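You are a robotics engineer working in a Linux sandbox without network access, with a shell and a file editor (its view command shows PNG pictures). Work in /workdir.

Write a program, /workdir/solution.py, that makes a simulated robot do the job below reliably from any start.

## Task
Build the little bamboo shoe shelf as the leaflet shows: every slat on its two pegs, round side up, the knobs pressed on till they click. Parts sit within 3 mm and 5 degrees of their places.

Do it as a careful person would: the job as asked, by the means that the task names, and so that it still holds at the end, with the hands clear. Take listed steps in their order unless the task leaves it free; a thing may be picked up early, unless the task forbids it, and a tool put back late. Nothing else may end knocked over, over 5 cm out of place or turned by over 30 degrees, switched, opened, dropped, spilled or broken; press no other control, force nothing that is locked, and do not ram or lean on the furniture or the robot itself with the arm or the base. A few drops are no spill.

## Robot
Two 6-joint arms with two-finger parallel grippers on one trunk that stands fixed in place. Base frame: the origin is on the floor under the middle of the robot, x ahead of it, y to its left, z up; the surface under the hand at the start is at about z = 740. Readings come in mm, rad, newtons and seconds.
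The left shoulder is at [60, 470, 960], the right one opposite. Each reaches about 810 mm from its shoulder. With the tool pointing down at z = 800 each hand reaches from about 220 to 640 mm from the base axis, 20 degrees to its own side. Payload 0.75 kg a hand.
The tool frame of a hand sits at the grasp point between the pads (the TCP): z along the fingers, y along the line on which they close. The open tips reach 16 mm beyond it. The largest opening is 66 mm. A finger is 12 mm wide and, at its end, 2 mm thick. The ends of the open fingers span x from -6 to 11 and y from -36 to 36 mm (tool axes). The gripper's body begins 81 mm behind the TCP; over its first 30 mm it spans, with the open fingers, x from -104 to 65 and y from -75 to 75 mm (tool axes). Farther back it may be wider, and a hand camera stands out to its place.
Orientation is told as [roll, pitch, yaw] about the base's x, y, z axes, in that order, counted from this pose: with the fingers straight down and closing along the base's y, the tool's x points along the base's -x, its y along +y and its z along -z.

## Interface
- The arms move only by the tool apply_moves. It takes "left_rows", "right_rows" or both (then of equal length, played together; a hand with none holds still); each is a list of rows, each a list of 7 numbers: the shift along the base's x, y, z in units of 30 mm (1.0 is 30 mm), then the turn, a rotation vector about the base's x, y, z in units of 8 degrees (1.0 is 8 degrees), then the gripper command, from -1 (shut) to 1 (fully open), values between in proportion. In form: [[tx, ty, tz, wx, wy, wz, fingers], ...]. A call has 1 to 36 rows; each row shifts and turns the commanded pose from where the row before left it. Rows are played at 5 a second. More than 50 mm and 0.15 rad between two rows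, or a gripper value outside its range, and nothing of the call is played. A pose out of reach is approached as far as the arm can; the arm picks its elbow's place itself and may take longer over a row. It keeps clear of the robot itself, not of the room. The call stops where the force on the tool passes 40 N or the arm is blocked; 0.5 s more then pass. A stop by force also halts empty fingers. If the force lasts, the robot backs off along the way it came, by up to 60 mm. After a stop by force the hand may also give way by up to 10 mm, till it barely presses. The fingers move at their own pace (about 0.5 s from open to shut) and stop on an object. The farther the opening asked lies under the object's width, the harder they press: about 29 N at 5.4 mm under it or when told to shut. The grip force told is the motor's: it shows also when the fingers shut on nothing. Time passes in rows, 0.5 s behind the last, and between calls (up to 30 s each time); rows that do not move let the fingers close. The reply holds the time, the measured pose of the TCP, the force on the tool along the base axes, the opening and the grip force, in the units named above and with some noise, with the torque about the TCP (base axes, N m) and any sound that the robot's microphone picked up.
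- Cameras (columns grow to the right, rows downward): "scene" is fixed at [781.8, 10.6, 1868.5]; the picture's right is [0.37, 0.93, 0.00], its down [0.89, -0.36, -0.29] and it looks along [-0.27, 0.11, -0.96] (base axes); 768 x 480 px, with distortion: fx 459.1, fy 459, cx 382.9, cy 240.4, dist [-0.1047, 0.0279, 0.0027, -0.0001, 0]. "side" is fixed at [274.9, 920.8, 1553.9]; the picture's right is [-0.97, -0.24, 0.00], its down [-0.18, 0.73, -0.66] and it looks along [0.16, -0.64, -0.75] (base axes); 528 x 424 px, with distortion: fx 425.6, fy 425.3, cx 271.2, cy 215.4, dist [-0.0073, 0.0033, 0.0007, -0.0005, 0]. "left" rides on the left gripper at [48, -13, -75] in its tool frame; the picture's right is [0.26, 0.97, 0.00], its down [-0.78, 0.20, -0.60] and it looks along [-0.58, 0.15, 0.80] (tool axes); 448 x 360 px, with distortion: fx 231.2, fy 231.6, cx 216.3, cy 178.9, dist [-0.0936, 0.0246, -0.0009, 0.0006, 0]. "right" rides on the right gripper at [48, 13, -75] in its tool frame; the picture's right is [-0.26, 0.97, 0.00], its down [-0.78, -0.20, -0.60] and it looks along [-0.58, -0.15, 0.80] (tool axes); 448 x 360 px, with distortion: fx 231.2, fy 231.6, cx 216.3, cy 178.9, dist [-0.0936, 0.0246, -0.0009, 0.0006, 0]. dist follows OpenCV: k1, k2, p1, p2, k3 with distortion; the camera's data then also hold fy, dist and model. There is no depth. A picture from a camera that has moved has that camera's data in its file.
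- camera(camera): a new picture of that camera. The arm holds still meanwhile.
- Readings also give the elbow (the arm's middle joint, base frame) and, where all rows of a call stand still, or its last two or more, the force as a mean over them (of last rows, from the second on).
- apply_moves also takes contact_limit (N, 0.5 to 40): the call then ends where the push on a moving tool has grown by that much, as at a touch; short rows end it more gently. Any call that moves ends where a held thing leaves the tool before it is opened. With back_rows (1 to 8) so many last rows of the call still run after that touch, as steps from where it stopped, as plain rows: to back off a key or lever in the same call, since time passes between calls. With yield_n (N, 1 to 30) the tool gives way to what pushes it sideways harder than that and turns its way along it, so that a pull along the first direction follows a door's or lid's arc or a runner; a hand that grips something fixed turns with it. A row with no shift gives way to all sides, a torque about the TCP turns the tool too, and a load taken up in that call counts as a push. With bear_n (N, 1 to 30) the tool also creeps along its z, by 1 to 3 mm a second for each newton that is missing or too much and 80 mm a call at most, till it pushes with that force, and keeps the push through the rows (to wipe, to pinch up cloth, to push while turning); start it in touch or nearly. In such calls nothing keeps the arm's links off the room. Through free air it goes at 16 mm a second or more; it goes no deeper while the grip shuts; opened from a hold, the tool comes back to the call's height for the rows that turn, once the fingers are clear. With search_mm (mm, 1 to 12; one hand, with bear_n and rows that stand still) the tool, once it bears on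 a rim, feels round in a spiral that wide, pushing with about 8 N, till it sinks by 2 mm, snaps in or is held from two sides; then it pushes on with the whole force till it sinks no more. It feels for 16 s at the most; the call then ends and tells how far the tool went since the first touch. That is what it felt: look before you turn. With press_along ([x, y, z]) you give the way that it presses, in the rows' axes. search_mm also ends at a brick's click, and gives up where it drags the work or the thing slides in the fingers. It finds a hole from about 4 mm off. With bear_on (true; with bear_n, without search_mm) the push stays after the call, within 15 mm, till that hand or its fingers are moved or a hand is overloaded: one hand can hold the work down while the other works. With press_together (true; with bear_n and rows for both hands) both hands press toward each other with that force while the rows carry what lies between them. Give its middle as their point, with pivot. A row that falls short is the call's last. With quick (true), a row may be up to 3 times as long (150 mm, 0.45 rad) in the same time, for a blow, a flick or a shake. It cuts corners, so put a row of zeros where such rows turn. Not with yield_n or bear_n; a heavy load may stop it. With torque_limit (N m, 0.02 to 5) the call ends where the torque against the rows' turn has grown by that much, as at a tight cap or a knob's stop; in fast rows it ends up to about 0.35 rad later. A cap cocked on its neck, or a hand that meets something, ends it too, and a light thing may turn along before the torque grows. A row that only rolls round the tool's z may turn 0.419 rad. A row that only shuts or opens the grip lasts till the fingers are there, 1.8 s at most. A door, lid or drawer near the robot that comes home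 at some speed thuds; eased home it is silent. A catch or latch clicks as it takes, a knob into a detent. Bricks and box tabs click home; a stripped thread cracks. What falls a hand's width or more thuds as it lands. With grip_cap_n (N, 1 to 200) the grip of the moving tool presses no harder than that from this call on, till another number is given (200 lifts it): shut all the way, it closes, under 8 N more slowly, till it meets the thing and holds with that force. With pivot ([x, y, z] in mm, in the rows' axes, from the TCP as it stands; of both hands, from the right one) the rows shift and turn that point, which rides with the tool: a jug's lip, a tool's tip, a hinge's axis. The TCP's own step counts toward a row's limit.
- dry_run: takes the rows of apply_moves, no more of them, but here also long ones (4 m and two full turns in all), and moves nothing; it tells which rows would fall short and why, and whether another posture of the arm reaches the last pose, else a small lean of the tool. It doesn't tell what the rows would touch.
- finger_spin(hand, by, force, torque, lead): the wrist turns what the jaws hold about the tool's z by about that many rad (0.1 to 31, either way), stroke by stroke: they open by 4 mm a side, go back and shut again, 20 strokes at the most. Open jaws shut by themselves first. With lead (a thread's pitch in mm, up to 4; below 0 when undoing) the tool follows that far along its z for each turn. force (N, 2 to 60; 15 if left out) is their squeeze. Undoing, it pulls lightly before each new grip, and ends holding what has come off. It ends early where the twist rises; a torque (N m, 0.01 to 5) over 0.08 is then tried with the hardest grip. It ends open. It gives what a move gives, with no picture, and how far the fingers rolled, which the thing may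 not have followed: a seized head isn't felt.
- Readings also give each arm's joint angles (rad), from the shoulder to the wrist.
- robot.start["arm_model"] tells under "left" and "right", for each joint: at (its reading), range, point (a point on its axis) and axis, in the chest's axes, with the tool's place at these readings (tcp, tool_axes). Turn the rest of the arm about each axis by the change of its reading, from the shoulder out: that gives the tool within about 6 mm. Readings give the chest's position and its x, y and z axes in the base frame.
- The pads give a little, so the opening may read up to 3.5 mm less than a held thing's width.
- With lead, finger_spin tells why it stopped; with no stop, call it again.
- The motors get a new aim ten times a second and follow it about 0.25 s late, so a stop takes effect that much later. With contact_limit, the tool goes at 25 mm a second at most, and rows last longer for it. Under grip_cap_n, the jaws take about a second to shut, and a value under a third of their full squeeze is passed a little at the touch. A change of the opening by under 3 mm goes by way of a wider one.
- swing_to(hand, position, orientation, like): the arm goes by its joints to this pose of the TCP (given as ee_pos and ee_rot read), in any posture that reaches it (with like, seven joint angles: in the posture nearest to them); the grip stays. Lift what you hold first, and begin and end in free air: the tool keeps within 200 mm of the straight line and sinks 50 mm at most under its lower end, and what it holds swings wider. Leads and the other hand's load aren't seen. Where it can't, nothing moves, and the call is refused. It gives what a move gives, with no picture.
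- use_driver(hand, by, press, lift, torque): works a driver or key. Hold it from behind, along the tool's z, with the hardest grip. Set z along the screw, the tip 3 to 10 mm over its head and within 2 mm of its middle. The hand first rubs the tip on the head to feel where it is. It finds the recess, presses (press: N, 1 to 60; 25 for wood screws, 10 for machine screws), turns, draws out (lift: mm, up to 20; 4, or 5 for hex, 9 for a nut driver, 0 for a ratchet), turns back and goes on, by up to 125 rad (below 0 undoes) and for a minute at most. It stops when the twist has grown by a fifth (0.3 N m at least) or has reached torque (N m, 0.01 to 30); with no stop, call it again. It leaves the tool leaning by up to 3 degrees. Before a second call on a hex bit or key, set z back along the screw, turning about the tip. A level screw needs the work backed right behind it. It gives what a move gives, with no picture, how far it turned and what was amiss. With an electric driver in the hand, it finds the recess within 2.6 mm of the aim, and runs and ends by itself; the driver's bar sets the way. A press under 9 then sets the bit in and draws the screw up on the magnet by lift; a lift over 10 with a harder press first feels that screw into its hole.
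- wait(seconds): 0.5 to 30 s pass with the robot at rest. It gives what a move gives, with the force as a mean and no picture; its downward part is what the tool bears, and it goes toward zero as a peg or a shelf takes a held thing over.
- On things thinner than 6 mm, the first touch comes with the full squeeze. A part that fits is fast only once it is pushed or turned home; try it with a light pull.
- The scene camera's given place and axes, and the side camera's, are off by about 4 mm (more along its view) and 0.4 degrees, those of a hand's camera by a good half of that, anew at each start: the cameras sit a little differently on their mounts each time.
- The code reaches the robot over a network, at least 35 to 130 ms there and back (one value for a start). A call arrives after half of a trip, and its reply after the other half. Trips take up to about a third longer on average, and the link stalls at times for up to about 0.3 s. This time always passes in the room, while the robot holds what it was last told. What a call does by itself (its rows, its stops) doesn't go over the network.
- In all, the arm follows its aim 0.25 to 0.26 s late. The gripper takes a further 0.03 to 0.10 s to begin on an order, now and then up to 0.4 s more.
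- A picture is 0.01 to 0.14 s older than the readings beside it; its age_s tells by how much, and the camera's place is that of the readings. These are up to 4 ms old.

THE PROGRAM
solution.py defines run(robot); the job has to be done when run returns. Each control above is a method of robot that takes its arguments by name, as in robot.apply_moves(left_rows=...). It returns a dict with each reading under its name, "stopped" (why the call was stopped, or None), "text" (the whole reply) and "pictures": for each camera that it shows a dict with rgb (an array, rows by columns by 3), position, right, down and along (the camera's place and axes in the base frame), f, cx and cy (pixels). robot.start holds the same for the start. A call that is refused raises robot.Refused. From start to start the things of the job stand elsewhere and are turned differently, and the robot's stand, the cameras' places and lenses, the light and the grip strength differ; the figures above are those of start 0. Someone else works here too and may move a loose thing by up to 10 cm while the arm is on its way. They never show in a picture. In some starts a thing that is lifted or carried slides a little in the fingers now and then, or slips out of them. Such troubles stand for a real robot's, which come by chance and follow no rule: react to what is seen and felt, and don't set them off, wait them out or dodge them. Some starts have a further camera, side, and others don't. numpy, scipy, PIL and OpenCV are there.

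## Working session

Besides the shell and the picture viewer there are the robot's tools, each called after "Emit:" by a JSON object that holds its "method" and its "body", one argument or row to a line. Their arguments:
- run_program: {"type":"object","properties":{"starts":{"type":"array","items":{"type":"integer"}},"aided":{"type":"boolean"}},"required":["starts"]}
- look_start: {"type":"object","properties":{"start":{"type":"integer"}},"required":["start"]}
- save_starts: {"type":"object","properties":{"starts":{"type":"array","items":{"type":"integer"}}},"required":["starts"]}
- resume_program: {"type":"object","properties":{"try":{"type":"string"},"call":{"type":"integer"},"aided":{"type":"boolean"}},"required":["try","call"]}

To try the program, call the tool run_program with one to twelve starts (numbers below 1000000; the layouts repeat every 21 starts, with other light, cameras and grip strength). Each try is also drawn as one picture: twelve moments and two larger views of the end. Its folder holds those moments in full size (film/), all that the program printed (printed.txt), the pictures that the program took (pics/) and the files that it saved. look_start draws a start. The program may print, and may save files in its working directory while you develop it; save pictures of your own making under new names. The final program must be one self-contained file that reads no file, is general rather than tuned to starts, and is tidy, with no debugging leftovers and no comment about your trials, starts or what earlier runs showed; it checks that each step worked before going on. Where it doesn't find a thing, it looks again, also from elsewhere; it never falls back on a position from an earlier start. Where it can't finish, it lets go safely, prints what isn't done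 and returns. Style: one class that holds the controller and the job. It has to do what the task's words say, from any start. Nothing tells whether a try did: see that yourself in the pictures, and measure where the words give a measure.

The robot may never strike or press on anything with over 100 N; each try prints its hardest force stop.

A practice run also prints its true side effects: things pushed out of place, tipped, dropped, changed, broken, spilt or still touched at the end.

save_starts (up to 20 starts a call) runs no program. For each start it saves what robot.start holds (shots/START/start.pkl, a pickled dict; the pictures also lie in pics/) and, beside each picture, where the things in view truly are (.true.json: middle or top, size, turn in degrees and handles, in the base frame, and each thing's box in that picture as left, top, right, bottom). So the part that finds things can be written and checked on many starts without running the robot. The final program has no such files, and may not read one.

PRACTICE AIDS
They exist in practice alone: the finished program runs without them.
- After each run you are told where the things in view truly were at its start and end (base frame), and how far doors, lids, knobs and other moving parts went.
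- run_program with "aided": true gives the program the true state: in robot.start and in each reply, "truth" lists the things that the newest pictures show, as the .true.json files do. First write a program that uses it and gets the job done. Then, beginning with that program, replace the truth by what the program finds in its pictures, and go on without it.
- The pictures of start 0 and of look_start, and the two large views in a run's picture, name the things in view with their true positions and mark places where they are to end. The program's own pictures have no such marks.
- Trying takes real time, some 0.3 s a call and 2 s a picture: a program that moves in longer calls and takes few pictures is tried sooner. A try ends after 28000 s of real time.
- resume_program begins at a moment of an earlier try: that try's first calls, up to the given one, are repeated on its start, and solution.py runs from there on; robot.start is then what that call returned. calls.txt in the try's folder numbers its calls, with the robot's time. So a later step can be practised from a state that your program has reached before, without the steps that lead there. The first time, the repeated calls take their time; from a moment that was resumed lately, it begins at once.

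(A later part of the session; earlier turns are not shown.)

```bash
cd /workdir && cat src/c_state.py
```

```text
# ---------------------------------------------------------------- the builder

def doubt(along=0.0, across=None, up=None, roll=0.0, pitch=None, yaw=None):
    """Standard deviations of a pose; those left out repeat the first of their three."""
    return np.array([along, along if across is None else across, along if up is None else up,
                     roll, roll if pitch is None else pitch, roll if yaw is None else yaw])


ON_TABLE = doubt(4, up=0.15, roll=0.002, yaw=0.04)
JOSTLE = doubt(0.7, up=0.05, roll=0.0005, yaw=0.004)
SWAY = doubt(1.2, up=0, yaw=0.005)
# How far a held part may have slid and swung between the pads, and how far it swings when it meets something.
IN_HAND = {kind: doubt(slide, 0.4, roll=0.015, pitch=swing)
           for kind, slide, swing in (("slat", 7, 0.1), ("rail", 4, 0.05), ("post", 3, 0.05), ("knob", 2, 0.02))}
SWING = {"slat": 0.004, "rail": 0.012, "post": 0.03, "knob": 0.01}
ARM_WANDER = doubt(0.5, roll=0.002)


class Trouble(Exception):
    """A step did not work out; the job goes on from what is then seen."""


class ShelfBuilder:
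    def __init__(self, robot):
        self.robot = robot
        self.models, self.grasps = models(), {kind: grasp_table(kind) for kind in WIDTH}
        self.mean, self.cov, self.random = np.zeros(0), np.zeros((0, 0)), np.random.default_rng(0)
        self.cameras = {name: self.new_camera(picture, camera_pose(picture), doubt(3, roll=0.005))
                        for name, picture in robot.start["pictures"].items() if name in ("scene", "side")}
        self.arms = [self.new_arm("left", 1), self.new_arm("right", -1)]
        counts = {"frame": 1, "holder": 1, "post": 4, "rail": 2, "slat": 10, "knob": 4}
        self.parts = [self.new_body(kind, None, doubt()) for kind, count in counts.items() for _ in range(count)]
        self.frame, self.holder = self.parts[:2]
        self.steps = self.leaflet_steps()
        self.holder_seats = [self.new_seat("post", self.holder, shift(0, (k - 1.5) * HOLDER_PITCH, 7))
                             for k in range(4)]
        self.seats = sum(self.steps, self.holder_seats)
        for post, seat in zip(self.parts[2:], self.holder_seats):
            post.seat, seat.part = seat, post
        self.leaflets, self.keep_clear, self.clutter, self.table_front = [], [], None, None
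        self.current, self.heard = self.frame, ""

    def new_arm(self, name, side):
        start, chain = self.robot.start, self.robot.start["arm_model"][name]
        tool = self.read_tool(start, name)
        shoulder = shift(*np.add(start["chest position"], chain["point"][1]).round())
        angles = joint_angles(inv(shoulder) @ tool)
        arm = Record(name=name, side=side, shoulder=shoulder, angles=angles, command=tool, way=np.zeros(6),
                     opening=start[name + "_opening"], asked=FULL_OPENING, load=None, parked=False, picked_at=None,
                     offset=self.new_unknowns([0.04] * 6),
                     flex=self.new_unknowns([0, 0.005, 0.006, 0.012, 0.012, 0]),
                     base=self.new_unknowns(doubt(2, roll=0.004)), wander=self.new_unknowns(ARM_WANDER))
        mount = inv(tool) @ camera_pose(start["pictures"][name])
        self.cameras[name] = self.new_camera(start["pictures"][name], mount, doubt(2.5, roll=0.005), arm)
        arm.fingers = [self.new_body(kind, shift(y=way * arm.opening / 2), doubt(0.5, roll=0.003), arm)
                       for kind, way in (("finger-", -1), ("finger+", 1))]
        return arm

    def new_camera(self, picture, pose, spread, arm=None):
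        """Besides its pose, a camera has an unknown swell (pixels) of each material's outline."""
        camera, glare = self.new_body("camera", pose, spread, arm), np.mean(picture["rgb"] > 250)
        camera.swell = self.new_unknowns((0.12 + 2 * glare) * (np.arange(len(COLOURS)) != TABLE))
        return camera

    def new_body(self, kind, pose, spread, arm=None):
        """Anything with a pose: in the base frame or, if an arm bears it, in that arm's tool frame."""
        return Record(kind=kind, shape=self.models.get(kind), home=pose, slot=self.new_unknowns(spread), arm=arm,
                      seat=None, lost=pose is None, number=len(self.mean), setbacks=0, moves=0, regrets={})

    @staticmethod
    def new_seat(kind, base, place, anchors=()):
        """A part's place on the frame or holder; anchors are the (seat, point) pairs that it goes onto."""
        return Record(kind=kind, base=base, place=place, anchors=anchors, part=None, name=(base.kind, *place[:3, 3]))

    def leaflet_steps(self):
        frame, rows = self.frame, np.arange(-2, 3) * PEG_PITCH
        shoulder = FRAME_TOP - POST_FOOT + POST_SHOULDER
        tip, peg = (0, 0, POST_LENGTH), RAIL_TOP + PEG_LENGTH
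        lower = [self.new_seat("slat", frame, shift(0, y, FRAME_TOP)) for y in rows]
        posts = [self.new_seat("post", frame, shift(x, y, FRAME_TOP - POST_FOOT))
                 for x in (RAIL_X, -RAIL_X) for y in (-HOLE_Y, HOLE_Y)]
        rails = [self.new_seat("rail", frame, shift(pair[0].place[0, 3], 0, shoulder), [(post, tip) for post in pair])
                 for pair in (posts[:2], posts[2:])]
        knobs = [self.new_seat("knob", frame, shift(*post.place[:2, 3], shoulder + RAIL_TOP), [(post, tip)])
                 for post in posts]
        upper = [self.new_seat("slat", frame, shift(0, y, shoulder + RAIL_TOP), [(rail, (0, y, peg)) for rail in rails])
                 for y in rows]
        return [lower, posts, rails, knobs, upper]

    # ------------------------------------------------------------ what is known

    def new_unknowns(self, spread):
        slot = slice(len(self.mean), len(self.mean) + len(spread))
        self.mean, self.cov = np.pad(self.mean, (0, len(spread))), np.pad(self.cov, (0, len(spread)))
        self.cov[slot, slot] = np.diag(np.square(spread))
        return slot

    def true_links(self, arm, angles):
        bent = angles + self.mean[arm.offset] + self.mean[arm.flex] * gravity_torques(angles)
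        shoulder = nudge(arm.shoulder, self.mean[arm.base])
        return [shoulder @ frame for frame in links(bent)]

    def tool(self, arm):
        return nudge(self.true_links(arm, arm.angles)[-1], self.mean[arm.wander])

    def angles_for(self, arm, tool):
        """The joint readings at which the tool truly has this pose."""
        wander = nudge(np.eye(4), -self.mean[arm.wander])
        tool = np.array(tool)
        tool[..., :3, :3], tool[..., :3, 3] = wander[:3, :3] @ tool[..., :3, :3], tool[..., :3, 3] + wander[:3, 3]
        angles = joint_angles(inv(nudge(arm.shoulder, self.mean[arm.base])) @ tool) - self.mean[arm.offset]
        return angles - self.mean[arm.flex] * gravity_torques(angles - self.mean[arm.flex] * gravity_torques(angles))

    def own_pose(self, body):
        return nudge(body.home, self.mean[body.slot])

    def pose(self, body):
        return self.tool(body.arm) @ self.own_pose(body) if body.arm else self.own_pose(body)

    def tool_twist(self, arm):
        frames, twist = self.true_links(arm, arm.angles), np.zeros((6, len(self.mean)))
        joints = np.array([np.r_[np.cross(frame[:3, 3], axis), axis] for frame, axis in zip(frames, joint_axes(frames))])
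        twist[:, arm.offset], twist[:, arm.flex] = joints.T, joints.T * gravity_torques(arm.angles)
        twist[:, arm.base], twist[:, arm.wander] = to_twist(arm.shoulder[:3, 3]), to_twist(frames[-1][:3, 3])
        return twist

    def twist(self, body):
        """How the body's pose in the base frame depends on the unknowns."""
        twist = self.tool_twist(body.arm) if body.arm else np.zeros((6, len(self.mean)))
        twist[:, body.slot] = to_twist(self.pose(body)[:3, 3], self.tool(body.arm)[:3, :3] if body.arm else np.eye(3))
        return twist

    def set_pose(self, body, pose, spread, link=None):
        """Starts a body afresh; link tells how its error follows from the errors of the other unknowns."""
        link = np.zeros((6, len(self.mean))) if link is None else link
        shared = link @ self.cov
        self.cov[body.slot], self.cov[:, body.slot] = shared, shared.T
        self.cov[body.slot, body.slot] = shared @ link.T + np.diag(np.square(spread))
        body.home, body.lost, self.mean[body.slot] = pose, False, 0

    def family(self, body):
        return [body] + [seat.part for seat in self.seats if seat.base is body and seat.part]

    def loosen(self, body, spread):
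        """Allows that a body has moved a little, together with all that sits on it."""
        effect, centre = np.zeros((len(self.mean), 6)), PAD if body.arm else self.own_pose(body)[:3, 3]
        for member in self.family(body):
            effect[member.slot] = solve(to_twist(self.own_pose(member)[:3, 3]), to_twist(centre))
        self.cov += (effect * np.square(spread)) @ effect.T

    def sway(self):
        """Allows that the posts have leant a little in their holes, taking along what they bear."""
        for seat in self.steps[2]:
            if seat.part:
                posts, effect = [post for post, _ in seat.anchors], np.zeros((len(self.mean), 6))
                knobs = [knob.part for knob in self.steps[3] if knob.part and any(knob.anchors[0][0] is post for post in posts)]
                for part in [seat.part] + knobs + [post.part for post in posts if post.part]:
                    effect[part.slot] = solve(to_twist(self.pose(part)[:3, 3]), to_twist(self.pose(seat.part)[:3, 3]))
                    if part.kind == "post":
                        effect[part.slot] = np.vstack([np.zeros((3, 6)), np.cross([0, 0, 1], effect[part.slot][:3].T).T / 140])
                self.cov += (effect * np.square(SWAY)) @ effect.T
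        for seat in self.steps[4]:
            if seat.part:
                self.loosen(seat.part, SWAY)

    def put_in_seat(self, part, seat, pose=None):
        pose = self.seat_pose(seat) if pose is None else pose
        play = doubt(0.7, up=0.3, roll=0.006, yaw=0.006)
        part.arm, part.seat, seat.part = None, seat, part
        self.set_pose(part, pose, play, solve(to_twist(pose[:3, 3]), self.twist(seat.base)))

    def unseat(self, part):
        if part.seat:
            part.seat.part, part.seat = None, None

    def lose(self, part):
        self.unseat(part)
        for member in self.family(part):
            member.lost = True

    def lies_flat(self, part):
        return self.pose(part)[Z, 3] < TABLE_Z + 2 and self.pose(part)[Z, Z] > 0.999

    def seat_pose(self, seat):
        """Where a part has to go, given how the parts that it rests on really stand."""
        base = self.pose(seat.base)
        pose = base @ seat.place
        if seat.anchors and all(support.part for support, _ in seat.anchors):
            drawn = np.array([apply(base @ support.place, [point])[0] for support, point in seat.anchors])
            real = np.array([apply(self.pose(support.part), [point])[0] for support, point in seat.anchors])
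            yaw = np.cross(unit(drawn[1] - drawn[0]), unit(real[1] - real[0]))[Z] if len(real) > 1 else 0
            pose = nudge(pose, [*(real - drawn).mean(0)[:2], 0, 0, 0, yaw])
        return pose

    # ------------------------------------------------------------ looking

    def take_picture(self, name):
        reply = self.robot.camera(camera=name)
        self.heard += reply.get("heard", "")
        picture, camera = reply["pictures"][name], self.cameras[name]
        image, palette = balanced(picture, self.pose(camera))
        return Record(picture=picture, camera=camera, image=image, palette=palette, gradients={})

    def visible_bodies(self, view):
        return [part for part in self.parts if not part.lost] + (view.camera.arm.fingers if view.camera.arm else [])

    def outlines(self, view, chosen, spacing=3):
        """Outline points of the chosen bodies, with their places in the base frame."""
        numbers = [body.number for body in chosen]
        bodies = chosen + [body for body in self.visible_bodies(view) if body.number not in numbers]
        scene = [(body.shape, self.pose(body)) for body in bodies]
        return outline(view, self.pose(view.camera), scene, spacing, range(len(chosen)))

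    def edge_points(self, edges, bodies):
        poses = np.array([self.pose(body) for body in bodies])[edges.owner]
        return apply(poses, edges.local[:, None])[:, 0]

    def fit(self, view, bodies, prior):
        """Moves the estimate from the prior till the bodies' outlines lie on the picture's edges.

        Returns the covariance that results and, for each body, how well the picture bears it out.
        """
        for stage in range(3):
            edges = self.outlines(view, bodies) if stage != 1 else edges
            if len(edges.owner) < 10:
                return self.cov, {}
            pixels, slopes = pixel_slopes(view, self.pose(view.camera), self.edge_points(edges, bodies), edges.normal)
            rows, camera_twist = np.zeros((len(pixels), len(prior))), self.twist(view.camera)
            for index in np.unique(edges.owner):
                rows[edges.owner == index] = slopes[edges.owner == index] @ (self.twist(bodies[index]) - camera_twist)
            swell = np.eye(len(COLOURS))[edges.material] - np.eye(len(COLOURS))[edges.behind]
            rows[:, view.camera.swell] = swell
            pixels = pixels + (swell @ self.mean[view.camera.swell])[:, None] * edges.normal
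            blur = np.maximum(1, edges.scale / 3)
            reach = np.clip(3 * np.sqrt(np.abs(((rows @ self.cov) * rows).sum(1))), 2.5 * blur, (12, 5, 2.5)[stage] * blur)
            offsets, clarity = edge_offsets(view, edges, pixels, reach)
            group = edges.owner * len(COLOURS) + edges.material
            trust = clarity / (0.35 ** 2 + 0.1 ** 2 * np.bincount(group)[group]) / blur ** 2
            step = np.zeros(len(prior))
            for softness in (1, 0.5, 0.3, 0.25, 0.25):
                weighted = rows.T * trust / (1 + np.square((offsets - rows @ step) / (softness * reach)))
                gain = np.eye(len(prior)) + self.cov @ (weighted @ rows)
                step = prior - self.mean + solve(gain, self.cov @ (weighted @ (offsets + rows @ (self.mean - prior))))
            self.mean = self.mean + step
        misfit = (offsets - rows @ step) / blur
        view.edges, view.good = edges, (clarity > 0.25) & (np.abs(misfit) < 1.3)
        # In the score, small features such as holes and ends weigh more than long sides.
        feature, support = 3 * group + edges.direction, {}
        quality, weight = view.good * np.exp(-np.square(misfit)), (np.bincount(feature)[feature] + 8) ** -0.7
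        for index in np.unique(edges.owner):
            mine = edges.owner == index
            if mine.sum() >= 10:
                support[bodies[index].number] = Record(share=view.good[mine].mean(), points=mine.sum(),
                                                       score=np.average(quality[mine], weights=weight[mine]))
        cov = solve(gain, self.cov)
        return (cov + cov.T) / 2, support

    def seek(self, view, bodies, widen=1.0):
        """Tries many poses of these bodies, moving as one against the camera, and adopts the best."""
        draws = self.random.standard_normal((900, 6)) * (np.arange(900) > 0)[:, None]
        for scale in widen * np.array([1.1, 0.45, 0.2]):
            edges = self.outlines(view, bodies, 6)
            if len(edges.owner) < 6:
                return
            edges = pick_out(edges, slice(None, None, 1 + len(edges.owner) // 250))
            points, camera = self.edge_points(edges, bodies), self.pose(view.camera)
            twist = self.twist(bodies[np.bincount(edges.owner).argmax()]) - self.twist(view.camera)
            spread = twist @ self.cov @ twist.T + np.diag([1e-6] * 3 + [1e-12] * 3)
            guesses = scale * draws @ np.linalg.cholesky(spread).T
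            moved = points + guesses[:, None, :3] + np.cross(guesses[:, None, 3:], points)
            pixels = project(view.picture, apply(inv(camera), moved))
            blur = int(np.clip(np.median(norm(pixels - pixels[0], axis=2)) / 4, 1, 5))
            best = guesses[edge_scores(view, edges, pixels, blur).argmax()]
            self.mean = self.mean + self.cov @ twist.T @ solve(spread, best)

    def look(self, name, watched=()):
        """Updates the estimate from a new picture and returns how well it bears out each body.

        Watched are (body, spread) pairs: a body that doesn't match is sought as far as its spread allows.
        """
        view = self.take_picture(name)
        bodies, prior = self.visible_bodies(view), self.mean
        standing = [body for body in bodies if not body.arm]
        cov, support = self.fit(view, bodies, prior)
        for widen, enough in ((0, 0.83), (1.2, 0.75), (2, 0.7)):
            best = self.mean, cov, support
            if self.agreement(standing, support) > enough:
                break
            if widen:
                self.mean = prior
                self.seek(view, standing, widen)
            cov, support = self.fit(view, bodies, prior)
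            if self.agreement(standing, support) < self.agreement(standing, best[2]):
                self.mean, cov, support = best
        for body, spread in watched:
            if body.number in support and support[body.number].score < 0.68:
                cov, support = self.seek_again(view, body, spread, prior, cov, support)
        view.support = support
        if self.agreement(standing, support) < 0.4:
            self.mean, view.support = prior, {}
            return view
        matched = [body for body in bodies if body.number in support and support[body.number].share > 0.4]
        self.cov = self.fit(view, matched, prior)[0] if len(matched) < len(support) and matched else cov
        return view

    def seek_again(self, view, body, spread, prior, cov, support):
        """Seeks one body more widely, a held one also lower down; the farther off, the better it has to match."""
        mean, before, points = self.mean, self.cov, apply(self.own_pose(body), body.shape.balls[:, :3])
        self.cov = cov.copy()
        self.loosen(body, spread)
        best = Record(score=support[body.number].score, mean=None)
        for sag, widen in [(0, 0), (0, 0.4), (0, 1)] + ([(4, 0), (8, 0)] if body.arm else [(0, 1.5)]):
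            self.mean = mean.copy()
            if sag:
                self.mean[body.slot][:3] -= sag * self.tool(body.arm)[Z, :3]
            if widen:
                self.seek(view, self.family(body), widen)
            new = self.fit(view, self.family(body), mean)[1].get(body.number)
            moved = norm(apply(self.own_pose(body), body.shape.balls[:, :3]) - points, axis=1).max()
            if new and new.share > 0.5 and new.score > 0.45 and new.score - min(0.06 + moved / 50, 0.2) > best.score:
                best = Record(score=new.score - min(0.05 + moved / 50, 0.19), mean=self.mean)
        self.mean, self.cov = mean if best.mean is None else best.mean, before
        if best.mean is None:
            return cov, support
        self.loosen(body, spread)
        return self.fit(view, self.visible_bodies(view), prior)

    @staticmethod
    def agreement(bodies, support):
        seen = [support[body.number] for body in bodies if body.number in support]
        return np.average([s.share for s in seen], weights=[np.sqrt(s.points) for s in seen]) if seen else 1.0

    @staticmethod
    def confirmed(view, body, share=0.5):
        return body.number in view.support and view.support[body.number].share > share
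```

```bash
cd /workdir && cat src/d_motion.py src/e_survey.py
```

```text
    # ------------------------------------------------------------ moving

    @staticmethod
    def read_tool(reply, name):
        roll, pitch, yaw = reply[name + "_ee_rot"]
        return shift(*reply[name + "_ee_pos"]) @ turn(Z, yaw) @ turn(Y, pitch) @ turn(X, roll) @ turn(Y, np.pi)

    def note_tool(self, arm, reading):
        """Takes in a new reading; the part of the arm's error that no model explains drifts with the way gone."""
        way = gap(reading, arm.shoulder @ links(arm.angles)[-1])
        kept = np.exp(-norm(way[:3]) / 200 - norm(way[3:]))
        self.mean[arm.wander] *= kept
        self.cov[arm.wander] *= kept
        self.cov[:, arm.wander] *= kept
        self.cov[arm.wander, arm.wander] += (1 - kept ** 2) * np.diag(np.square(ARM_WANDER))
        arm.angles = joint_angles(inv(arm.shoulder) @ reading)

    def play(self, arm, commands, rest=2, **options):
        """Commands these tool poses, one a row, then rests; raises Trouble if the call is cut short."""
        commands, arm.parked = list(commands) + [commands[-1]] * rest, False
        for first in range(0, len(commands), 36):
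            rows = []
            for command in commands[first:first + 36]:
                step, arm.command = gap(command, arm.command), command
                rows.append([*step[:3] / 30, *step[3:] / (8 * DEG), 2 * arm.asked / FULL_OPENING - 1])
            reply = self.robot.apply_moves(**{arm.name + "_rows": np.array(rows).tolist()}, **options)
            reading, arm.opening = self.read_tool(reply, arm.name), reply[arm.name + "_opening"]
            self.heard += reply.get("heard", "")
            for finger, way in zip(arm.fingers, (-1, 1)):
                finger.home = shift(y=way * arm.opening / 2)
            cut_short = reply["stopped"] or next((key for key in reply if "out of reach" in key), None)
            if cut_short:
                arm.command, arm.way = reading, np.zeros(6)
            self.note_tool(arm, reading)
            if cut_short:
                raise Trouble(f"the {arm.name} arm stopped: {cut_short}")
        return reply

    def follow(self, arm, waypoints, pace=28.0):
        """Moves through joint readings, at so many mm a row, with each joint's aim set ahead by its friction."""
        path, last = [joint_angles(inv(arm.shoulder) @ arm.command)], arm.angles
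        for waypoint in waypoints:
            moving = np.abs(waypoint - last) > 0.4 * np.minimum(FRICTION, 0.004)
            way = np.where(moving, np.sign(waypoint - last), arm.way)
            path += self.between(path[-1], path[-1] + (way - arm.way) * FRICTION, 15)
            path += self.between(path[-1], path[-1] + moving * (waypoint - last), pace)
            arm.way, last = way, np.where(moving, waypoint, last)
        return self.play(arm, arm.shoulder @ links(np.array(path[1:] or path))[-1], rest=1)

    @staticmethod
    def between(start, end, pace):
        """Joint angles after start up to end, close enough together to be rows."""
        if np.abs(end - start).max() < 1e-5:
            return []
        tools = links(np.linspace(start, end, 11))[-1]
        steps = np.array([gap(b, a) for a, b in zip(tools, tools[1:])])
        count = 10 * max(norm(steps[:, :3], axis=1).max() / pace, norm(steps[:, 3:], axis=1).max() / 0.125)
        return list(np.linspace(start, end, int(count) + 2)[1:])

    def straight_to(self, arm, tool, pace=10.0):
        """Moves the tool along a straight line to a pose nearby."""
        now = self.tool(arm)
        step = gap(tool, now)
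        pieces = 1 + int(norm(step[:3]) // 45)
        waypoints = self.angles_for(arm, nudge(now, np.outer(np.arange(1, pieces + 1) / pieces, step)))
        return self.follow(arm, np.clip(waypoints, JOINT_LOW - JOINT_SLACK, JOINT_HIGH + JOINT_SLACK), pace)

    def miss(self, arm, tool, points):
        """How far these points of the tool frame are from where they belong; height counts less."""
        error = apply(tool, points) - apply(self.tool(arm), points)
        return max(norm(error[:, :2], axis=1).max(), 0.35 * np.abs(error[:, Z]).max())

    def ease_to(self, arm, tool, points, tolerance, tries):
        """Comes down to a pose till it is within tolerance; the same run-up each time makes friction repeat."""
        aim = goal = self.angles_for(arm, tool)
        way = np.where(self.angles_for(arm, shift(z=-5) @ tool) >= goal, 1, -1)
        for attempt in range(tries):
            self.follow(arm, [aim - way * RUN_UP, aim], 3)
            if self.miss(arm, tool, points) < tolerance:
                break
            aim = goal + (attempt + 1) / (attempt + 4) * (arm.angles - goal)

    def set_opening(self, arm, opening):
        arm.asked = opening
        return self.play(arm, [arm.command], rest=3)

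    def park(self, arm):
        """Swings the arm out to its own side, clear of the work and of the view from above."""
        if not arm.parked:
            self.travel(arm, np.array([1.35 * arm.side, -0.3, 1.75, 0, 1.69, 0]))
            arm.parked = True

    # ------------------------------------------------------------ finding things

    def survey(self):
        """With both arms out of the way, checks all parts from above and looks for those that are gone."""
        for arm in self.arms:
            self.park(arm)
        view = self.look("scene")
        self.leaflets = leaflet_boxes(view, self.pose(view.camera))
        for part in self.parts:
            support = view.support.get(part.number)
            if not part.arm and not part.seat and support and support.share < 0.45:
                self.lose(part)
        for kind in PATTERNS:
            self.find(view, [part for part in self.parts if part.kind == kind and part.lost])
        for part, seat in product(self.parts, self.seats):
            if part.lost and part.kind == seat.kind and not seat.part and all(under.part for under, _ in seat.anchors):
                self.try_seat(view, part, seat)
        self.cov = self.fit(view, self.visible_bodies(view), self.mean)[0]
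        self.map_room(view)

    def find(self, view, missing):
        """Tries the places where the picture resembles the missing parts, which are all of one kind."""
        if not missing:
            return
        colour, height, rectangles, yaws = PATTERNS[missing[0].kind]
        camera = self.pose(view.camera)
        pixels = map_pixels(view, camera, height)
        taken = covered(view, camera, [(part.shape, self.pose(part)) for part in self.parts if not part.lost])
        plan = likeness(sample(view.image, pixels), colour) * (1 - sample(taken, pixels)) * inside(view.picture, pixels)
        score, best_yaws = match(plan, rectangles, yaws)
        for pose in peaks(score * self.bare_table(), best_yaws, 4 * len(missing) + 8, 0.25):
            if missing and self.try_pose(view, missing[0], pose):
                missing = missing[1:]

    def bare_table(self):
        """Mask of the map without what lies behind the leaflets' lower edges."""
        points = np.dstack([MAP_X, MAP_Y, 0 * MAP_X + TABLE_Z + 16])
        hidden = [(local[..., X] > -half[X]) & (np.abs(local[..., Y]) < half[Y])
                  for local, half in ((apply(inv(pose), points), half) for pose, half in self.leaflets)]
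        return ~np.any(hidden + [MAP_X < 0], axis=0)

    def try_seat(self, view, part, seat):
        """Tries a lost part in or just over a seat; only a close look can tell whether it is home."""
        if not seat.base.lost and self.try_pose(view, part, self.seat_pose(seat), doubt(2, up=4, roll=0.03)):
            if part.kind == "post":
                self.put_in_seat(part, seat)

    def try_pose(self, view, part, pose, spread=ON_TABLE):
        """Puts a lost part at a pose and keeps it there if the picture bears that out."""
        others = [other for other in self.parts if not other.lost and not other.arm]
        if pose[Z, 3] == TABLE_Z and self.room_around(part, pose, others) < -9:
            return False
        mean = self.mean.copy()
        self.set_pose(part, pose, spread * (2 if part is self.holder else 1))
        for member in self.family(part)[1:]:
            self.put_in_seat(member, member.seat, pose @ member.seat.place)
        prior = self.mean
        self.seek(view, self.family(part))
        support = self.fit(view, self.family(part), prior)[1]
        if part.number in support and self.agreement(self.family(part), support) > 0.6:
            poses, self.mean = [self.pose(member) for member in self.family(part)], mean
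            for member, found in zip(self.family(part), poses):
                member.home, self.mean[member.slot] = found, 0
            return True
        self.lose(part)
        self.mean = mean
        return False

    def map_room(self, view):
        """Notes how far each spot of the table is from things that are no parts of the shelf."""
        camera = self.pose(view.camera)
        pixels = map_pixels(view, camera, 10)
        image = sample(view.image, pixels)
        taken = covered(view, camera, [(part.shape, self.pose(part)) for part in self.parts if not part.lost])
        taken = sample(cv2.dilate(taken, np.ones((7, 7), np.uint8)), pixels) > 0.5
        grey = (np.ptp(image, axis=2) < 0.16 * image.max(2)) & (image.max(2) > 72) & (image.min(2) < 165)
        free = cv2.morphologyEx((grey | taken).astype(np.uint8), cv2.MORPH_CLOSE, np.ones((3, 3), np.uint8))
        self.clutter = CELL * cv2.distanceTransform(free * self.bare_table().astype(np.uint8), cv2.DIST_L2, 5)
        fronts = [apply(self.pose(part), part.shape.balls[:, :3])[:, X].min()
                  for part in self.parts if not part.lost and not part.arm]
        self.table_front = min(fronts + [self.table_front or 400])
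```

```bash
cd /workdir && cat src/f_plan.py
```

```text
    # ------------------------------------------------------------ planning

    def part_boxes(self, part, pose=None):
        pose = self.pose(part) if pose is None else pose
        return [(pose @ shift(*centre), half) for centre, half in part.shape.boxes]

    def obstacles(self, without=None, coming=()):
        """Boxes of all that stands around, of the robot's stand and of the parts that will fill the coming seats."""
        boxes = self.leaflets + [(arm.shoulder @ shift(0, -arm.side * inward, z), np.array(half)) for arm in self.arms
                                 for inward, z, half in ((0, -180, (110, 110, 130)), (190, -195, (130, 300, 60)))]
        for part in self.parts:
            leaves = coming and part.seat and part.seat.base is self.holder
            if part is not without and not part.lost and not part.arm and not leaves:
                boxes = boxes + self.part_boxes(part)
        for seat in coming:
            boxes = boxes + self.part_boxes(Record(shape=self.models[seat.kind]), self.seat_pose(seat))
        return boxes

    def room_around(self, part, poses, others):
        boxes = [box for other in others for box in self.part_boxes(other)]
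        return ball_gaps(apply(poses, part.shape.balls[:, :3]), part.shape.balls[:, 3], boxes).min(-1)

    def arm_gaps(self, arm, angles, opening, boxes, load=None):
        """For each posture, the least spare room of the hand, the forearm and the load; also that over clutter."""
        frames = self.true_links(arm, angles)
        balls = hand_balls(arm.side, opening)
        if load:
            balls = np.vstack([balls, np.c_[apply(self.own_pose(load), load.shape.balls[:, :3]), load.shape.balls[:, 3:]]])
        forearm = [(0, 0, z, 42, 8) for z in range(0, 300, 50)]
        centres = np.concatenate([apply(frames[6], balls[:, :3]), apply(frames[2], np.array(forearm)[:, :3])], -2)
        radii, margins = np.vstack([balls, forearm])[:, 3:].T
        height = centres[..., Z] - TABLE_Z - radii
        spare = np.minimum(ball_gaps(centres, radii, boxes), np.where(margins > 1, height, height + 4)) - margins
        if self.clutter is None:
            return spare.min(-1), spare.min(-1)
        return spare.min(-1), np.maximum(on_map(self.clutter, centres) - radii, height - 45).min(-1)

    def pose_costs(self, arm, tools, opening, lift, boxes):
        """How awkward it is to grasp or let go at each tool pose; infinite where the arm can't.

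        Near a straight elbow the tool is hard to place finely.
        """
        costs, which = np.full(len(tools), np.inf), np.arange(len(tools))
        wrists = tools[:, :3, 3] - HAND_LENGTH * tools[:, :3, 2] - arm.shoulder[:3, 3]
        which = which[norm(wrists, axis=1) < 625]
        costs[which] = 0
        for stage in (shift(z=lift) @ tools, tools @ shift(z=-BACK_OFF), tools):
            if len(which):
                angles = self.angles_for(arm, stage[which])
                spare = np.minimum(angles - JOINT_LOW, JOINT_HIGH - angles).min(1)
                costs[which] += np.where(spare > 0, 1.5 * np.square(np.maximum(1 - spare / 0.25, 0)), np.inf)
                costs[which] += 2.5 * np.square(np.maximum(1.05 - angles[:, 2], 0) / 0.6)
                angles, which = angles[spare > 0], which[spare > 0]
            if len(which):
                room, over_clutter = self.arm_gaps(arm, angles, opening, boxes)
                costs[which] += np.where(room > 0, np.maximum(1 - room / 3, 0) + np.clip(-over_clutter / 8, 0, 3), np.inf)
                which = which[room > 0]
        return costs

    def place_costs(self, arm, kind, places, tools, boxes, opening=None):
        """Costs, by place, grasp and symmetric turn of the part, of having the tool at its place."""
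        spins = self.grasps[kind].spins
        costs = [self.pose_costs(arm, (place.pose @ spins[None] @ tools[:, None]).reshape(-1, 4, 4),
                                 opening or WIDTH[kind] + 11, self.lift_height(kind), boxes)
                 for place in places]
        return np.reshape(costs, (len(places), len(tools), len(spins)))

    @staticmethod
    def seat_depth(kind):
        return {"slat": PEG_LENGTH, "post": POST_FOOT, "rail": POST_LENGTH - POST_SHOULDER,
                "knob": POST_LENGTH - POST_SHOULDER - RAIL_TOP}[kind]

    def lift_height(self, kind):
        return self.seat_depth(kind) + 22

    def place_at(self, seat, cost=0.0):
        return Record(seat=seat, pose=self.seat_pose(seat), cost=cost)

    def goals(self, part):
        """Where a part may go next: posts fill their seats in order, the far rail is best laid first."""
        for seats in self.steps:
            regrets = [(seat, part.regrets.get(seat.name, 0)) for seat in seats if seat.kind == part.kind and not seat.part]
            free = [self.place_at(seat, regret - min(regret for _, regret in regrets)) for seat, regret in regrets]
            if free:
                free[-1].cost += 6.0 * (part.kind == "rail" and len(free) > 1)
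                return free[:1] if part.kind == "post" else free
        return []

    def built_before(self, step):
        """The seats, still free, whose parts will stand in the way when this step is due."""
        return [seat for seats in self.steps[1:step] for seat in seats if not seat.part]

    def share_out(self, parts):
        """Matches parts of one kind to the free seats so that few need a stopover.

        Each part gets its regrets: the cost of the best match in which it takes a certain seat.
        """
        now, seats, columns = np.array([[min(self.pick_costs(part).min(), 30)] for part in parts]), [], []
        for step in range(len(self.steps)):
            free = [seat for seat in self.steps[step] if parts and seat.kind == parts[0].kind and not seat.part]
            if free:
                coming = self.built_before(step)
                picks = np.array([self.pick_costs(part, coming).min(2) for part in parts])
                use = self.use_costs(free[0].kind, [self.place_at(seat) for seat in free], self.obstacles(None, coming))
                walled_in = bool(coming) & (picks.min((1, 2))[:, None] >= np.minimum(now + 2, 7))
                columns.append(np.maximum((picks[:, :, None] + use).min((1, 3)) - now, RELAY_COST * walled_in))
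                seats += free
        if not seats:
            return []
        extra = np.hstack(columns)
        costs = np.interp(extra, [0, RELAY_COST, 3 * RELAY_COST], [0, RELAY_COST, 1.5 * RELAY_COST])
        for (row, part), (column, seat) in product(enumerate(parts), enumerate(seats)):
            rest = np.delete(np.delete(costs, row, 0), column, 1)
            own = costs[row, column] * any(seat is other for other in self.due_step())
            part.regrets[seat.name] = 2 * (own + rest[linear_sum_assignment(rest)].sum())
        return [Record(part=parts[row], seat=seats[column], extra=extra[row, column], now=now[row, 0])
                for row, column in zip(*linear_sum_assignment(costs))]

    def stopovers(self, part, boxes):
        """Places where a part can wait for another grasp: free holes for a post, else free spots of the table.

        A rail may also lie on the lower slats.
        """
        if part.kind == "post":
            return [self.place_at(seat) for seat in self.steps[1] + self.holder_seats if not seat.part][1:]
        x, y = np.array([*product(np.arange(self.table_front, 660, 10), range(-500, 501, 15))]).T
        balls, spots, rooms = part.shape.balls, [], []
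        for yaw in {"slat": range(-90, 90, 15), "rail": range(-90, 90, 5), "knob": [0]}[part.kind]:
            poses = flat(x, y, yaw * DEG)
            centres = apply(poses, balls[:, :3])
            room = (on_map(self.clutter, centres) - balls[:, 3]).min(1) * (centres[..., X].min(1) >= self.table_front)
            if room.max() > 11:
                spots.append(poses[room > 11])
                gaps = ball_gaps(centres[room > 11], balls[:, 3], boxes + self.keep_clear)
                rooms.append(np.minimum(room[room > 11], gaps.min(1)))
        poses, room, places = np.concatenate(spots + [shift()[None]]), np.concatenate(rooms + [[0]]), []
        ends = apply(poses, np.array(MARKS[part.kind])[[0, -1]])
        merit = np.where(room > 11, np.minimum(room, 30) - np.abs(poses[:, Y, 3]) / 25, -np.inf)
        while len(places) < 70 and merit.max() > -np.inf:
            best = merit.argmax()
            places.append(Record(seat=None, pose=poses[best], cost=max(0.0, 25 - room[best]) / 7))
            apart = [norm(ends - ends[best, order], axis=2).max(1) for order in ([0, 1], [1, 0])]
            merit[np.minimum(*apart) < 42] = -np.inf
        deck = self.pose(self.frame) @ shift(z=FRAME_TOP + SLAT_TOP)
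        if part.kind == "rail" and all(seat.part for seat in self.steps[0]):
            if ball_gaps(apply(shift(z=8) @ deck, balls[:, :3]), balls[:, 3], boxes).min() > 0:
                places.append(Record(seat=None, pose=deck, cost=1.0))
        return places

    def use_costs(self, kind, places, boxes):
        """Costs, by arm, place and grasp, of setting a part down or taking it up again."""
        tools, index = np.unique(self.grasps[kind].held.round(6), axis=0, return_inverse=True)
        costs = np.array([self.place_costs(arm, kind, places, tools, boxes).min(2)[:, index.ravel()] for arm in self.arms])
        return costs + np.outer([bool(place.seat) for place in places], self.grasps[kind].blind)

    def onward_costs(self, part, relay, coming=(), detour=0.0):
        """What is left to do from the goals and, if relay, from stopovers; also from each arm's each grasp.

        The part waits at its stopover till the coming seats are filled. Going straight to a goal costs the detour.
        """
        boxes, goals = self.obstacles(part, coming), self.goals(part)
        places = goals + (self.stopovers(part, boxes) if relay else [])
        costs, is_goal = np.array([place.cost for place in places]), np.arange(len(places)) < len(goals)
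        wanted = is_goal & (costs < (7 if np.isinf(detour) else np.inf))
        use, left = self.use_costs(part.kind, places, boxes), np.where(wanted, costs, np.inf)
        for hop in range(2):
            once_held = (use + left[:, None]).min(1) + self.grasps[part.kind].cost
            from_there = (use + once_held[:, None]).min((0, 2)) + costs + 5
            left = np.where(is_goal, costs + detour, np.minimum(left, from_there))
            if coming and not hop:
                use = self.use_costs(part.kind, places, self.obstacles(part))
        return Record(places=places, left=left, once_held=(use + left[:, None]).min(1))

    def pick_costs(self, part, coming=()):
        """Costs of taking a part where it is, by arm, grasp and symmetric turn."""
        table, boxes = self.grasps[part.kind], self.obstacles(part, coming)
        costs = np.zeros((2, len(table.cost), len(table.spins)))
        for (number, arm), opening in product(enumerate(self.arms), np.unique(table.opening)):
            same = table.opening == opening
            costs[number, same] = self.place_costs(arm, part.kind, [Record(pose=self.pose(part))],
                                                   table.approach[same], boxes, opening)[0]
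        return costs + table.cost[:, None]

    def plan_move(self, part, onward):
        """The cheapest arm and grasp for a part; after setbacks with it, chance varies the choice."""
        total = self.pick_costs(part) + onward.once_held[..., None]
        for shape in ((2, 1, 1), (total.shape[1], 1), total.shape[2]):
            total += 1.5 * min(part.setbacks, 4) * self.random.random(shape)
        number, grasp, spin = np.unravel_index(total.argmin(), total.shape)
        return Record(cost=total.min(), part=part, arm=self.arms[number], grasp=grasp,
                      spin=self.grasps[part.kind].spins[spin], onward=onward)

    def plan_put(self, arm, onward):
        """The best place, and turn of the part there, for the load as it really sits in the fingers."""
        part = arm.load
        costs = self.place_costs(arm, part.kind, onward.places, inv(self.own_pose(part))[None], self.obstacles(part))
        costs = costs[:, 0] + onward.left[:, None]
        place, spin = np.unravel_index(costs.argmin(), costs.shape)
        return Record(cost=costs.min(), place=onward.places[place], spin=self.grasps[part.kind].spins[spin])

    def travel(self, arm, goal):
        """Moves to these joint readings through free air, raising the arm or going round as far as needed."""
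        if (np.minimum(goal - JOINT_LOW, JOINT_HIGH - goal) < -JOINT_SLACK).any():
            raise Trouble(f"the {arm.name} arm can't reach")
        amounts = np.array([*product((0, 0.06, 0.14, 0.25, 0.4, 0.6), repeat=2)])[..., None]
        ends, boxes, best = np.array([arm.angles, goal]), self.obstacles(), Record(cost=np.inf)
        for scatter in (0, 0.4, 0.4, 0.7, 0.7, 1, 1):
            ways = [0, -1, 0.3, 0, 0.7, 0] + scatter * self.random.standard_normal((len(amounts), 2, 6))
            vias = np.clip(ends + amounts * ways, np.minimum(JOINT_LOW, ends), np.maximum(JOINT_HIGH, ends))
            routes = np.concatenate([0 * vias[:, :1] + arm.angles, vias, 0 * vias[:, :1] + goal], 1)
            postures = np.concatenate([np.linspace(routes[:, leg], routes[:, leg + 1], count, axis=1)
                                       for leg, count in enumerate((14, 30, 14))], 1)
            room = np.minimum(*self.arm_gaps(arm, postures, arm.opening if arm.load else arm.asked, boxes, arm.load))
            steps = norm(np.diff(links(postures)[-1][..., :3, 3], axis=1), axis=2)
            squeeze = np.maximum(np.minimum(room[:, [0, -1]].min(1), 10) - room.min(1), 0)
            cost = (steps * (1 + np.square(np.maximum(26 - room[:, 1:], 0) / 4))).sum(1) + 1000 * squeeze
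            k = cost.argmin()
            if cost[k] < best.cost:
                best = Record(cost=cost[k], route=routes[k], squeeze=squeeze[k], room=room[k].min())
            if best.squeeze < 1.5:
                break
        if best.squeeze > 3 and best.room < 0:
            raise Trouble(f"no free way for the {arm.name} arm")
        self.follow(arm, [b for a, b in zip(best.route, best.route[1:]) if np.abs(b - a).max() > 1e-6] or [goal])
        arm.command = arm.shoulder @ links(arm.angles + arm.way * FRICTION)[-1]
```

```bash
cd /workdir && cat src/g_job.py
```

```text
    # ------------------------------------------------------------ picking and placing

    def calibrate(self, arm):
        """Looks at the frame from a few postures, which shows most of the arm's errors."""
        shoulder = arm.shoulder[:2, 3]
        toward = self.pose(self.frame)[:2, 3] - shoulder
        bearing = np.arctan2(toward[Y], toward[X])
        for radius, height, swing, yaw, tilt in ((400, 1010, 0, 0, 0), (370, 990, 25, -15, -15), (470, 990, 5, 45, 0),
                                                 (480, 990, 0, -30, 20)):
            azimuth = bearing + arm.side * swing * DEG
            spot = shoulder + radius * np.array([np.cos(azimuth), np.sin(azimuth)])
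            tool = flat(*spot, azimuth + arm.side * yaw * DEG, height) @ turn(Y, np.pi - tilt * DEG)
            self.travel(arm, self.angles_for(arm, tool))
            self.look(arm.name)
        self.park(arm)

    def sight(self, arm, part):
        """Looks at a part with the hand's camera; if it isn't there, it counts as lost."""
        spread = doubt(8, up=0.2, roll=0.002, yaw=0.12) if self.lies_flat(part) else doubt(4, roll=0.05)
        if not self.confirmed(self.look(arm.name, [(part, spread)]), part):
            self.lose(part)
            raise Trouble(f"a {part.kind} isn't where it was")

    def pick(self, move):
        arm, part, table = move.arm, move.part, self.grasps[move.part.kind]

        def tool(back):
            return self.pose(part) @ move.spin @ table.approach[move.grasp] @ shift(z=-back)

        self.park(self.arms[arm.side > 0])
        arm.asked, near = table.opening[move.grasp], {"slat": 16, "rail": 26, "post": 30, "knob": 28}[part.kind]
        self.travel(arm, self.angles_for(arm, tool(BACK_OFF)))
        self.sight(arm, part)
        self.straight_to(arm, tool(near + 4))
        self.sight(arm, part)
        if self.miss(arm, tool(near + 4), [PAD]) > 1.5:
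            self.ease_to(arm, tool(near), [PAD], 1.5, 3)
        for _ in range(3):
            self.straight_to(arm, tool(0), 5)
            error = apply(self.tool(arm), [PAD])[0] - apply(tool(0), [PAD])[0]
            if norm(error[:2]) < 2 and -2 < error[Z] < 1:
                break
        arm.picked_at = self.tool(arm)
        self.set_opening(arm, 0)
        if not WIDTH[part.kind] - 6 < arm.opening < table.opening[move.grasp] - 3:
            raise Trouble(f"the fingers missed a {part.kind}")
        self.take_load(arm, part, rough=table.skew[move.grasp] or table.lean[move.grasp])
        self.straight_to(arm, shift(z=self.lift_height(part.kind)) @ self.tool(arm), 6)
        self.check_load(arm)

    def take_load(self, arm, part, rough):
        """Notes a part as held, squared up between the pads."""
        pose = inv(self.tool(arm)) @ self.pose(part)
        if part.kind in ("post", "knob"):
            twist = np.cross(pose[:3, Z], unit(pose[:3, Z] * [1, 0, 1]))
        else:
            across = pose[:3, Y if part.kind == "slat" else X]
            twist = np.cross(across, [0, np.sign(across[Y]), 0])
            twist *= np.arcsin(norm(twist)) / max(norm(twist), 1e-9)
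        pose = nudge(shift(*PAD), [0, 0, 0, *twist]) @ shift(*-PAD) @ pose
        pose[Y, 3] = 0
        base = part.seat and part.seat.base
        if base is self.holder:
            part.seat.place = shift(*(inv(self.pose(base)) @ self.pose(part))[:3, 3])
        self.unseat(part)
        if base:
            self.loosen(base, JOSTLE)
        part.arm, arm.load, part.moves = arm, part, part.moves + 1
        self.set_pose(part, pose, doubt())
        self.loosen(part, doubt(2, roll=0.08) if rough else doubt(0.8, 0.5, roll=0.015, pitch=0.025))

    @staticmethod
    def grips(arm):
        return bool(arm.load) and arm.opening > WIDTH[arm.load.kind] - 8

    def check_load(self, arm, seat=None):
        """Makes sure that the load is still held and the seat still there, and finds how the load sits."""
        part = arm.load
        if not self.grips(arm):
            raise Trouble(f"a {part.kind} has slipped out")
        self.loosen(part, doubt(0.3, 0.15, roll=0.003, pitch=0.006))
        view = self.look(arm.name, [(part, IN_HAND[part.kind])] + ([(seat.base, ON_TABLE)] if seat else []))
        if not self.confirmed(view, part, 0.35):
            raise Trouble(f"the held {part.kind} can't be made out")
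        base = seat and view.support.get(seat.base.number)
        if base and base.points > 40 and base.share < 0.35:
            raise Trouble(f"the {seat.base.kind} isn't where it was")

    def let_go(self, arm, opening):
        self.set_opening(arm, opening)
        self.straight_to(arm, self.tool(arm) @ shift(z=-BACK_OFF))

    def target(self, arm, plan, height):
        """The tool pose that holds the load so high over its place."""
        goal = self.seat_pose(plan.place.seat) if plan.place.seat else plan.place.pose
        return shift(z=height) @ goal @ plan.spin @ inv(self.own_pose(arm.load))

    def load_errors(self, arm, plan):
        """Where the load's holes, or its foot, are from their places."""
        marks = apply(self.own_pose(arm.load), MARKS[arm.load.kind])
        return apply(self.tool(arm), marks) - apply(self.target(arm, plan, 0), marks)

    def line_up(self, arm, plan, height, offset):
        for _ in range(3):
            marks = apply(self.own_pose(arm.load), MARKS[arm.load.kind])
            self.ease_to(arm, offset @ self.target(arm, plan, height), marks, 0.9, 4)
            self.check_load(arm, plan.place.seat)
            if self.miss(arm, offset @ self.target(arm, plan, height), marks) < 1.3:
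                break

    def clicked(self):
        return self.heard.rfind("snap") > self.heard.rfind("pop")

    def lower(self, arm, plan, heights, offset=np.eye(4)):
        """Takes the load down by stages till it is held up, presses a knob on till it clicks, then eases off."""
        lead, self.heard = joint_angles(inv(arm.shoulder) @ arm.command) - arm.angles, ""
        for height in heights:
            self.straight_to(arm, offset @ self.target(arm, plan, height), 3)
            if self.load_errors(arm, plan)[:, Z].mean() > height + 4.2:
                break
        for _ in range(6 if arm.load.kind == "knob" and plan.place.seat else 0):
            height = self.load_errors(arm, plan)[0, Z]
            if not self.clicked() and -5 < height < 9:
                self.straight_to(arm, offset @ self.target(arm, plan, height - 4), 3)
        self.report(arm, plan)
        self.play(arm, [arm.shoulder @ links(arm.angles + lead)[-1]], rest=1)

    def insert(self, arm, plan):
        """Lowers the load onto its pegs or into its hole; where it is held up, lifts it and aims anew."""
        part, seat = arm.load, plan.place.seat
        depth = self.seat_depth(part.kind)
        self.straight_to(arm, self.target(arm, plan, depth + 12))
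        self.check_load(arm, seat)
        for attempt in range(8):
            offset = shift(*0.35 * max(attempt - 1, 0) * np.array([np.cos(2.4 * attempt), np.sin(2.4 * attempt)]))
            self.line_up(arm, plan, depth + 4, offset)
            self.lower(arm, plan, np.linspace(depth - 5, -1, 2 + int(depth // 18)), offset)
            self.loosen(seat.base, JOSTLE)
            self.sway()
            if part.kind == "knob" and self.clicked():
                return
            self.loosen(part, doubt(0.4, 0.2, roll=SWING[part.kind] / 3, pitch=SWING[part.kind]))
            self.cov[arm.wander, arm.wander] += np.diag(np.square(doubt(1.5, roll=0.005)))
            self.check_load(arm, seat)
            heights = self.load_errors(arm, plan)[:, Z]
            if self.clicked() if part.kind == "knob" else heights.max() < depth / 2 - 1.5:
                return
            self.straight_to(arm, shift(z=depth + 9 - heights.min()) @ self.tool(arm), 4)
            self.check_load(arm, seat)
        raise Trouble(f"a {part.kind} won't go into its place")

    def put(self, arm, plan):
        part, seat = arm.load, plan.place.seat
        self.travel(arm, self.angles_for(arm, self.target(arm, plan, self.lift_height(part.kind) + 5)))
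        self.check_load(arm, seat)
        if seat:
            self.insert(arm, plan)
        else:
            self.straight_to(arm, self.target(arm, plan, 8))
            self.lower(arm, plan, (0, -1.5))
        pose = self.pose(part)
        self.set_opening(arm, WIDTH[part.kind] + 11)
        part.arm = arm.load = None
        if seat:
            self.put_in_seat(part, seat)
        else:
            self.set_pose(part, flat(*pose[:2, 3], heading(pose), plan.place.pose[Z, 3]), ON_TABLE * [0.4, 0.4, 1, 1, 1, 0.6])
        self.straight_to(arm, self.tool(arm) @ shift(z=-BACK_OFF))
        if seat and part.kind == "knob":
            home = self.clicked()
        else:
            self.sight(arm, part)
            home = not seat or self.seat_error(part) < 5
        if not home:
            self.unseat(part)
            raise Trouble(f"a {part.kind} hasn't gone home")

    def seat_error(self, part):
        marks = MARKS[part.kind]
        return norm(apply(self.pose(part), marks) - apply(self.seat_pose(part.seat), marks), axis=1).max()

    def report(self, arm, plan):
        pass

    # ------------------------------------------------------------ the job

    def due_step(self):
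        """The seats of the leaflet's first step that isn't complete."""
        return next((seats for seats in self.steps if not all(seat.part for seat in seats)), None)

    def spare_parts(self):
        """Parts that wait for a seat; a post in a hole that isn't due yet may still be moved on."""
        holes = self.steps[1] + self.holder_seats
        waiting = holes[[bool(seat.part) for seat in holes].index(False):]
        return [part for part in self.parts[2:] if not part.lost and not part.arm
                and (not part.seat or any(part.seat is seat for seat in waiting))]

    def best_move(self, parts, **options):
        """The cheapest move among parts of one kind, by way of stopovers where going straight is awkward."""
        moves = [Record(cost=np.inf)]
        for relay in (False, True) if parts else ():
            for part in parts:
                moves.append(self.plan_move(part, self.onward_costs(part, relay, **options)))
                if moves[-1].cost < (np.inf if relay else 1.5):
                    break
            best = min(moves, key=lambda move: move.cost)
            if best.cost < (np.inf if relay else 11):
                return best
        return None

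    def move_aside(self, part):
        """A move to a stopover from which the part can be fetched when the last of its kind is due."""
        last = max(step for step, seats in enumerate(self.steps) if seats[0].kind == part.kind)
        return self.best_move([part], coming=self.built_before(last), detour=np.inf)

    def clear_way(self, part):
        """A move that takes away a loose part which keeps the hands from this one."""
        for other in self.spare_parts() if np.isinf(self.pick_costs(part).min()) else ():
            if other is not part and not other.seat and norm(self.pose(other)[:2, 3] - self.pose(part)[:2, 3]) < 300:
                other.lost = True
                helps = np.isfinite(self.pick_costs(part).min())
                other.lost = False
                if helps:
                    self.keep_clear.append((self.pose(part), np.array([120, 120, 10])))
                    move = self.move_aside(other)
                    if move:
                        return move
        return None

    def prepare(self, spare):
        """A move that lays a part ready which couldn't go straight to its seat once the posts stand."""
        for kind in ("slat", "knob", "rail"):
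            for pair in self.share_out([part for part in spare if part.kind == kind]):
                if pair.extra >= RELAY_COST and pair.part.moves < 2 + pair.part.setbacks:
                    move = self.move_aside(pair.part) or self.clear_way(pair.part)
                    if move and (not move.part.moves or move.cost < pair.now + pair.extra + 3):
                        return move
        return None

    def next_move(self, step):
        """Strays go first, then the parts that are best used in this step."""
        spare = sorted(self.spare_parts(), key=lambda part: part.setbacks)
        due = [part for part in spare if part.kind == step[0].kind]
        pairs = [] if step is self.steps[1] else self.share_out(due)
        move = self.best_move([part for part in due if not part.seat and not self.lies_flat(part)])
        if not move and step is self.steps[1] and not any(seat.part for seat in step):
            move = self.prepare(spare)
        if not move and step is self.steps[0]:
            move = self.best_move([pair.part for pair in pairs if not pair.seat.anchors])
        if not move and step is self.steps[2]:
            move = self.best_move([max(due, key=lambda part: self.pick_costs(part, self.built_before(3)).min())] if due else [])
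        move = move or self.best_move(due) or next(filter(None, map(self.clear_way, due)), None)
        if not move:
            raise Trouble(f"no {step[0].kind} can be brought to its place")
        return move

    def bring(self, arm, onward=None):
        """Puts the load into a seat or, if that isn't due or keeps failing, somewhere to wait."""
        part = arm.load
        plan = onward and self.plan_put(arm, onward)
        if not plan or plan.cost > 25:
            detour = np.inf if part.kind != self.due_step()[0].kind else 50 * (part.setbacks % 3 == 2)
            plan = self.plan_put(arm, self.onward_costs(part, True, detour=detour))
        if not np.isfinite(plan.cost):
            raise Trouble(f"the {part.kind} sits badly in the fingers")
        self.put(arm, plan)

    def give_back(self, arm):
        """Sets the load down by touch where it was taken."""
        above = shift(z=self.lift_height(arm.load.kind) + 20) @ arm.picked_at
        try:
            self.travel(arm, self.angles_for(arm, above))
            drop = np.linspace(0, arm.picked_at[Z, 3] - self.tool(arm)[Z, 3], 20)
            self.play(arm, shift(z=drop) @ arm.command, contact_limit=8)
        except Trouble as trouble:
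            print("Setting down:", trouble)
        self.forget_load(arm)

    def forget_load(self, arm):
        part, arm.load = arm.load, None
        part.home, part.arm, self.mean[part.slot] = self.pose(part), None, 0
        self.lose(part)
        self.let_go(arm, WIDTH[part.kind] + 14)

    def recover(self):
        """Gets the hands clear, finds all parts anew, and goes on with a load that is still held."""
        for arm in self.arms:
            if arm.load and not self.grips(arm):
                self.forget_load(arm)
            elif arm.load and arm.load.setbacks % 4 == 0:
                self.straight_to(arm, shift(z=self.lift_height(arm.load.kind)) @ self.tool(arm), 5)
                self.give_back(arm)
            elif arm.load and not arm.parked:
                self.straight_to(arm, shift(z=self.lift_height(arm.load.kind)) @ self.tool(arm), 5)
            elif not arm.parked:
                self.let_go(arm, max(arm.asked, arm.opening + 11) if arm.asked == 0 else arm.asked)
        self.survey()
        for arm in self.arms:
            if arm.load:
                self.bring(arm)

    def assemble(self):
        """Works through the leaflet, checking the whole table after each step and after each setback."""
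        upset, setbacks = False, 0
        while setbacks < 10 and sum(part.moves for part in self.parts) < 80:
            try:
                if upset:
                    self.recover()
                upset, step = False, self.due_step()
                if not step:
                    return
                move = self.next_move(step)
                self.current = move.part
                self.pick(move)
                self.bring(move.arm, move.onward)
                if step is not self.due_step():
                    self.survey()
            except (Trouble, self.robot.Refused) as trouble:
                self.note(trouble)
                upset, setbacks = True, setbacks + 1
                self.current.setbacks += 1

    def note(self, trouble):
        pass

    def build(self):
        self.survey()
        for arm in self.arms:
            self.calibrate(arm)
        side = np.sign(self.pose(self.holder)[Y, 3] - self.pose(self.frame)[Y, 3])
        self.steps[1].sort(key=lambda seat: (side * seat.place[Y, 3], -seat.place[X, 3]))
        self.assemble()

    def finish(self):
        """Sets down what is still held, gets both hands clear and tells what isn't done."""
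        for arm, action in product(self.arms, (self.give_back, self.park)):
            try:
                if arm.load or action == self.park:
                    action(arm)
            except (Trouble, self.robot.Refused) as trouble:
                print("Getting clear:", trouble)
        for name, seats in zip(("lower slats", "posts", "top rails", "knobs", "upper slats"), self.steps):
            missing = sum(not seat.part for seat in seats)
            if missing:
                print(f"Not done: {missing} of the {len(seats)} {name}.")
```

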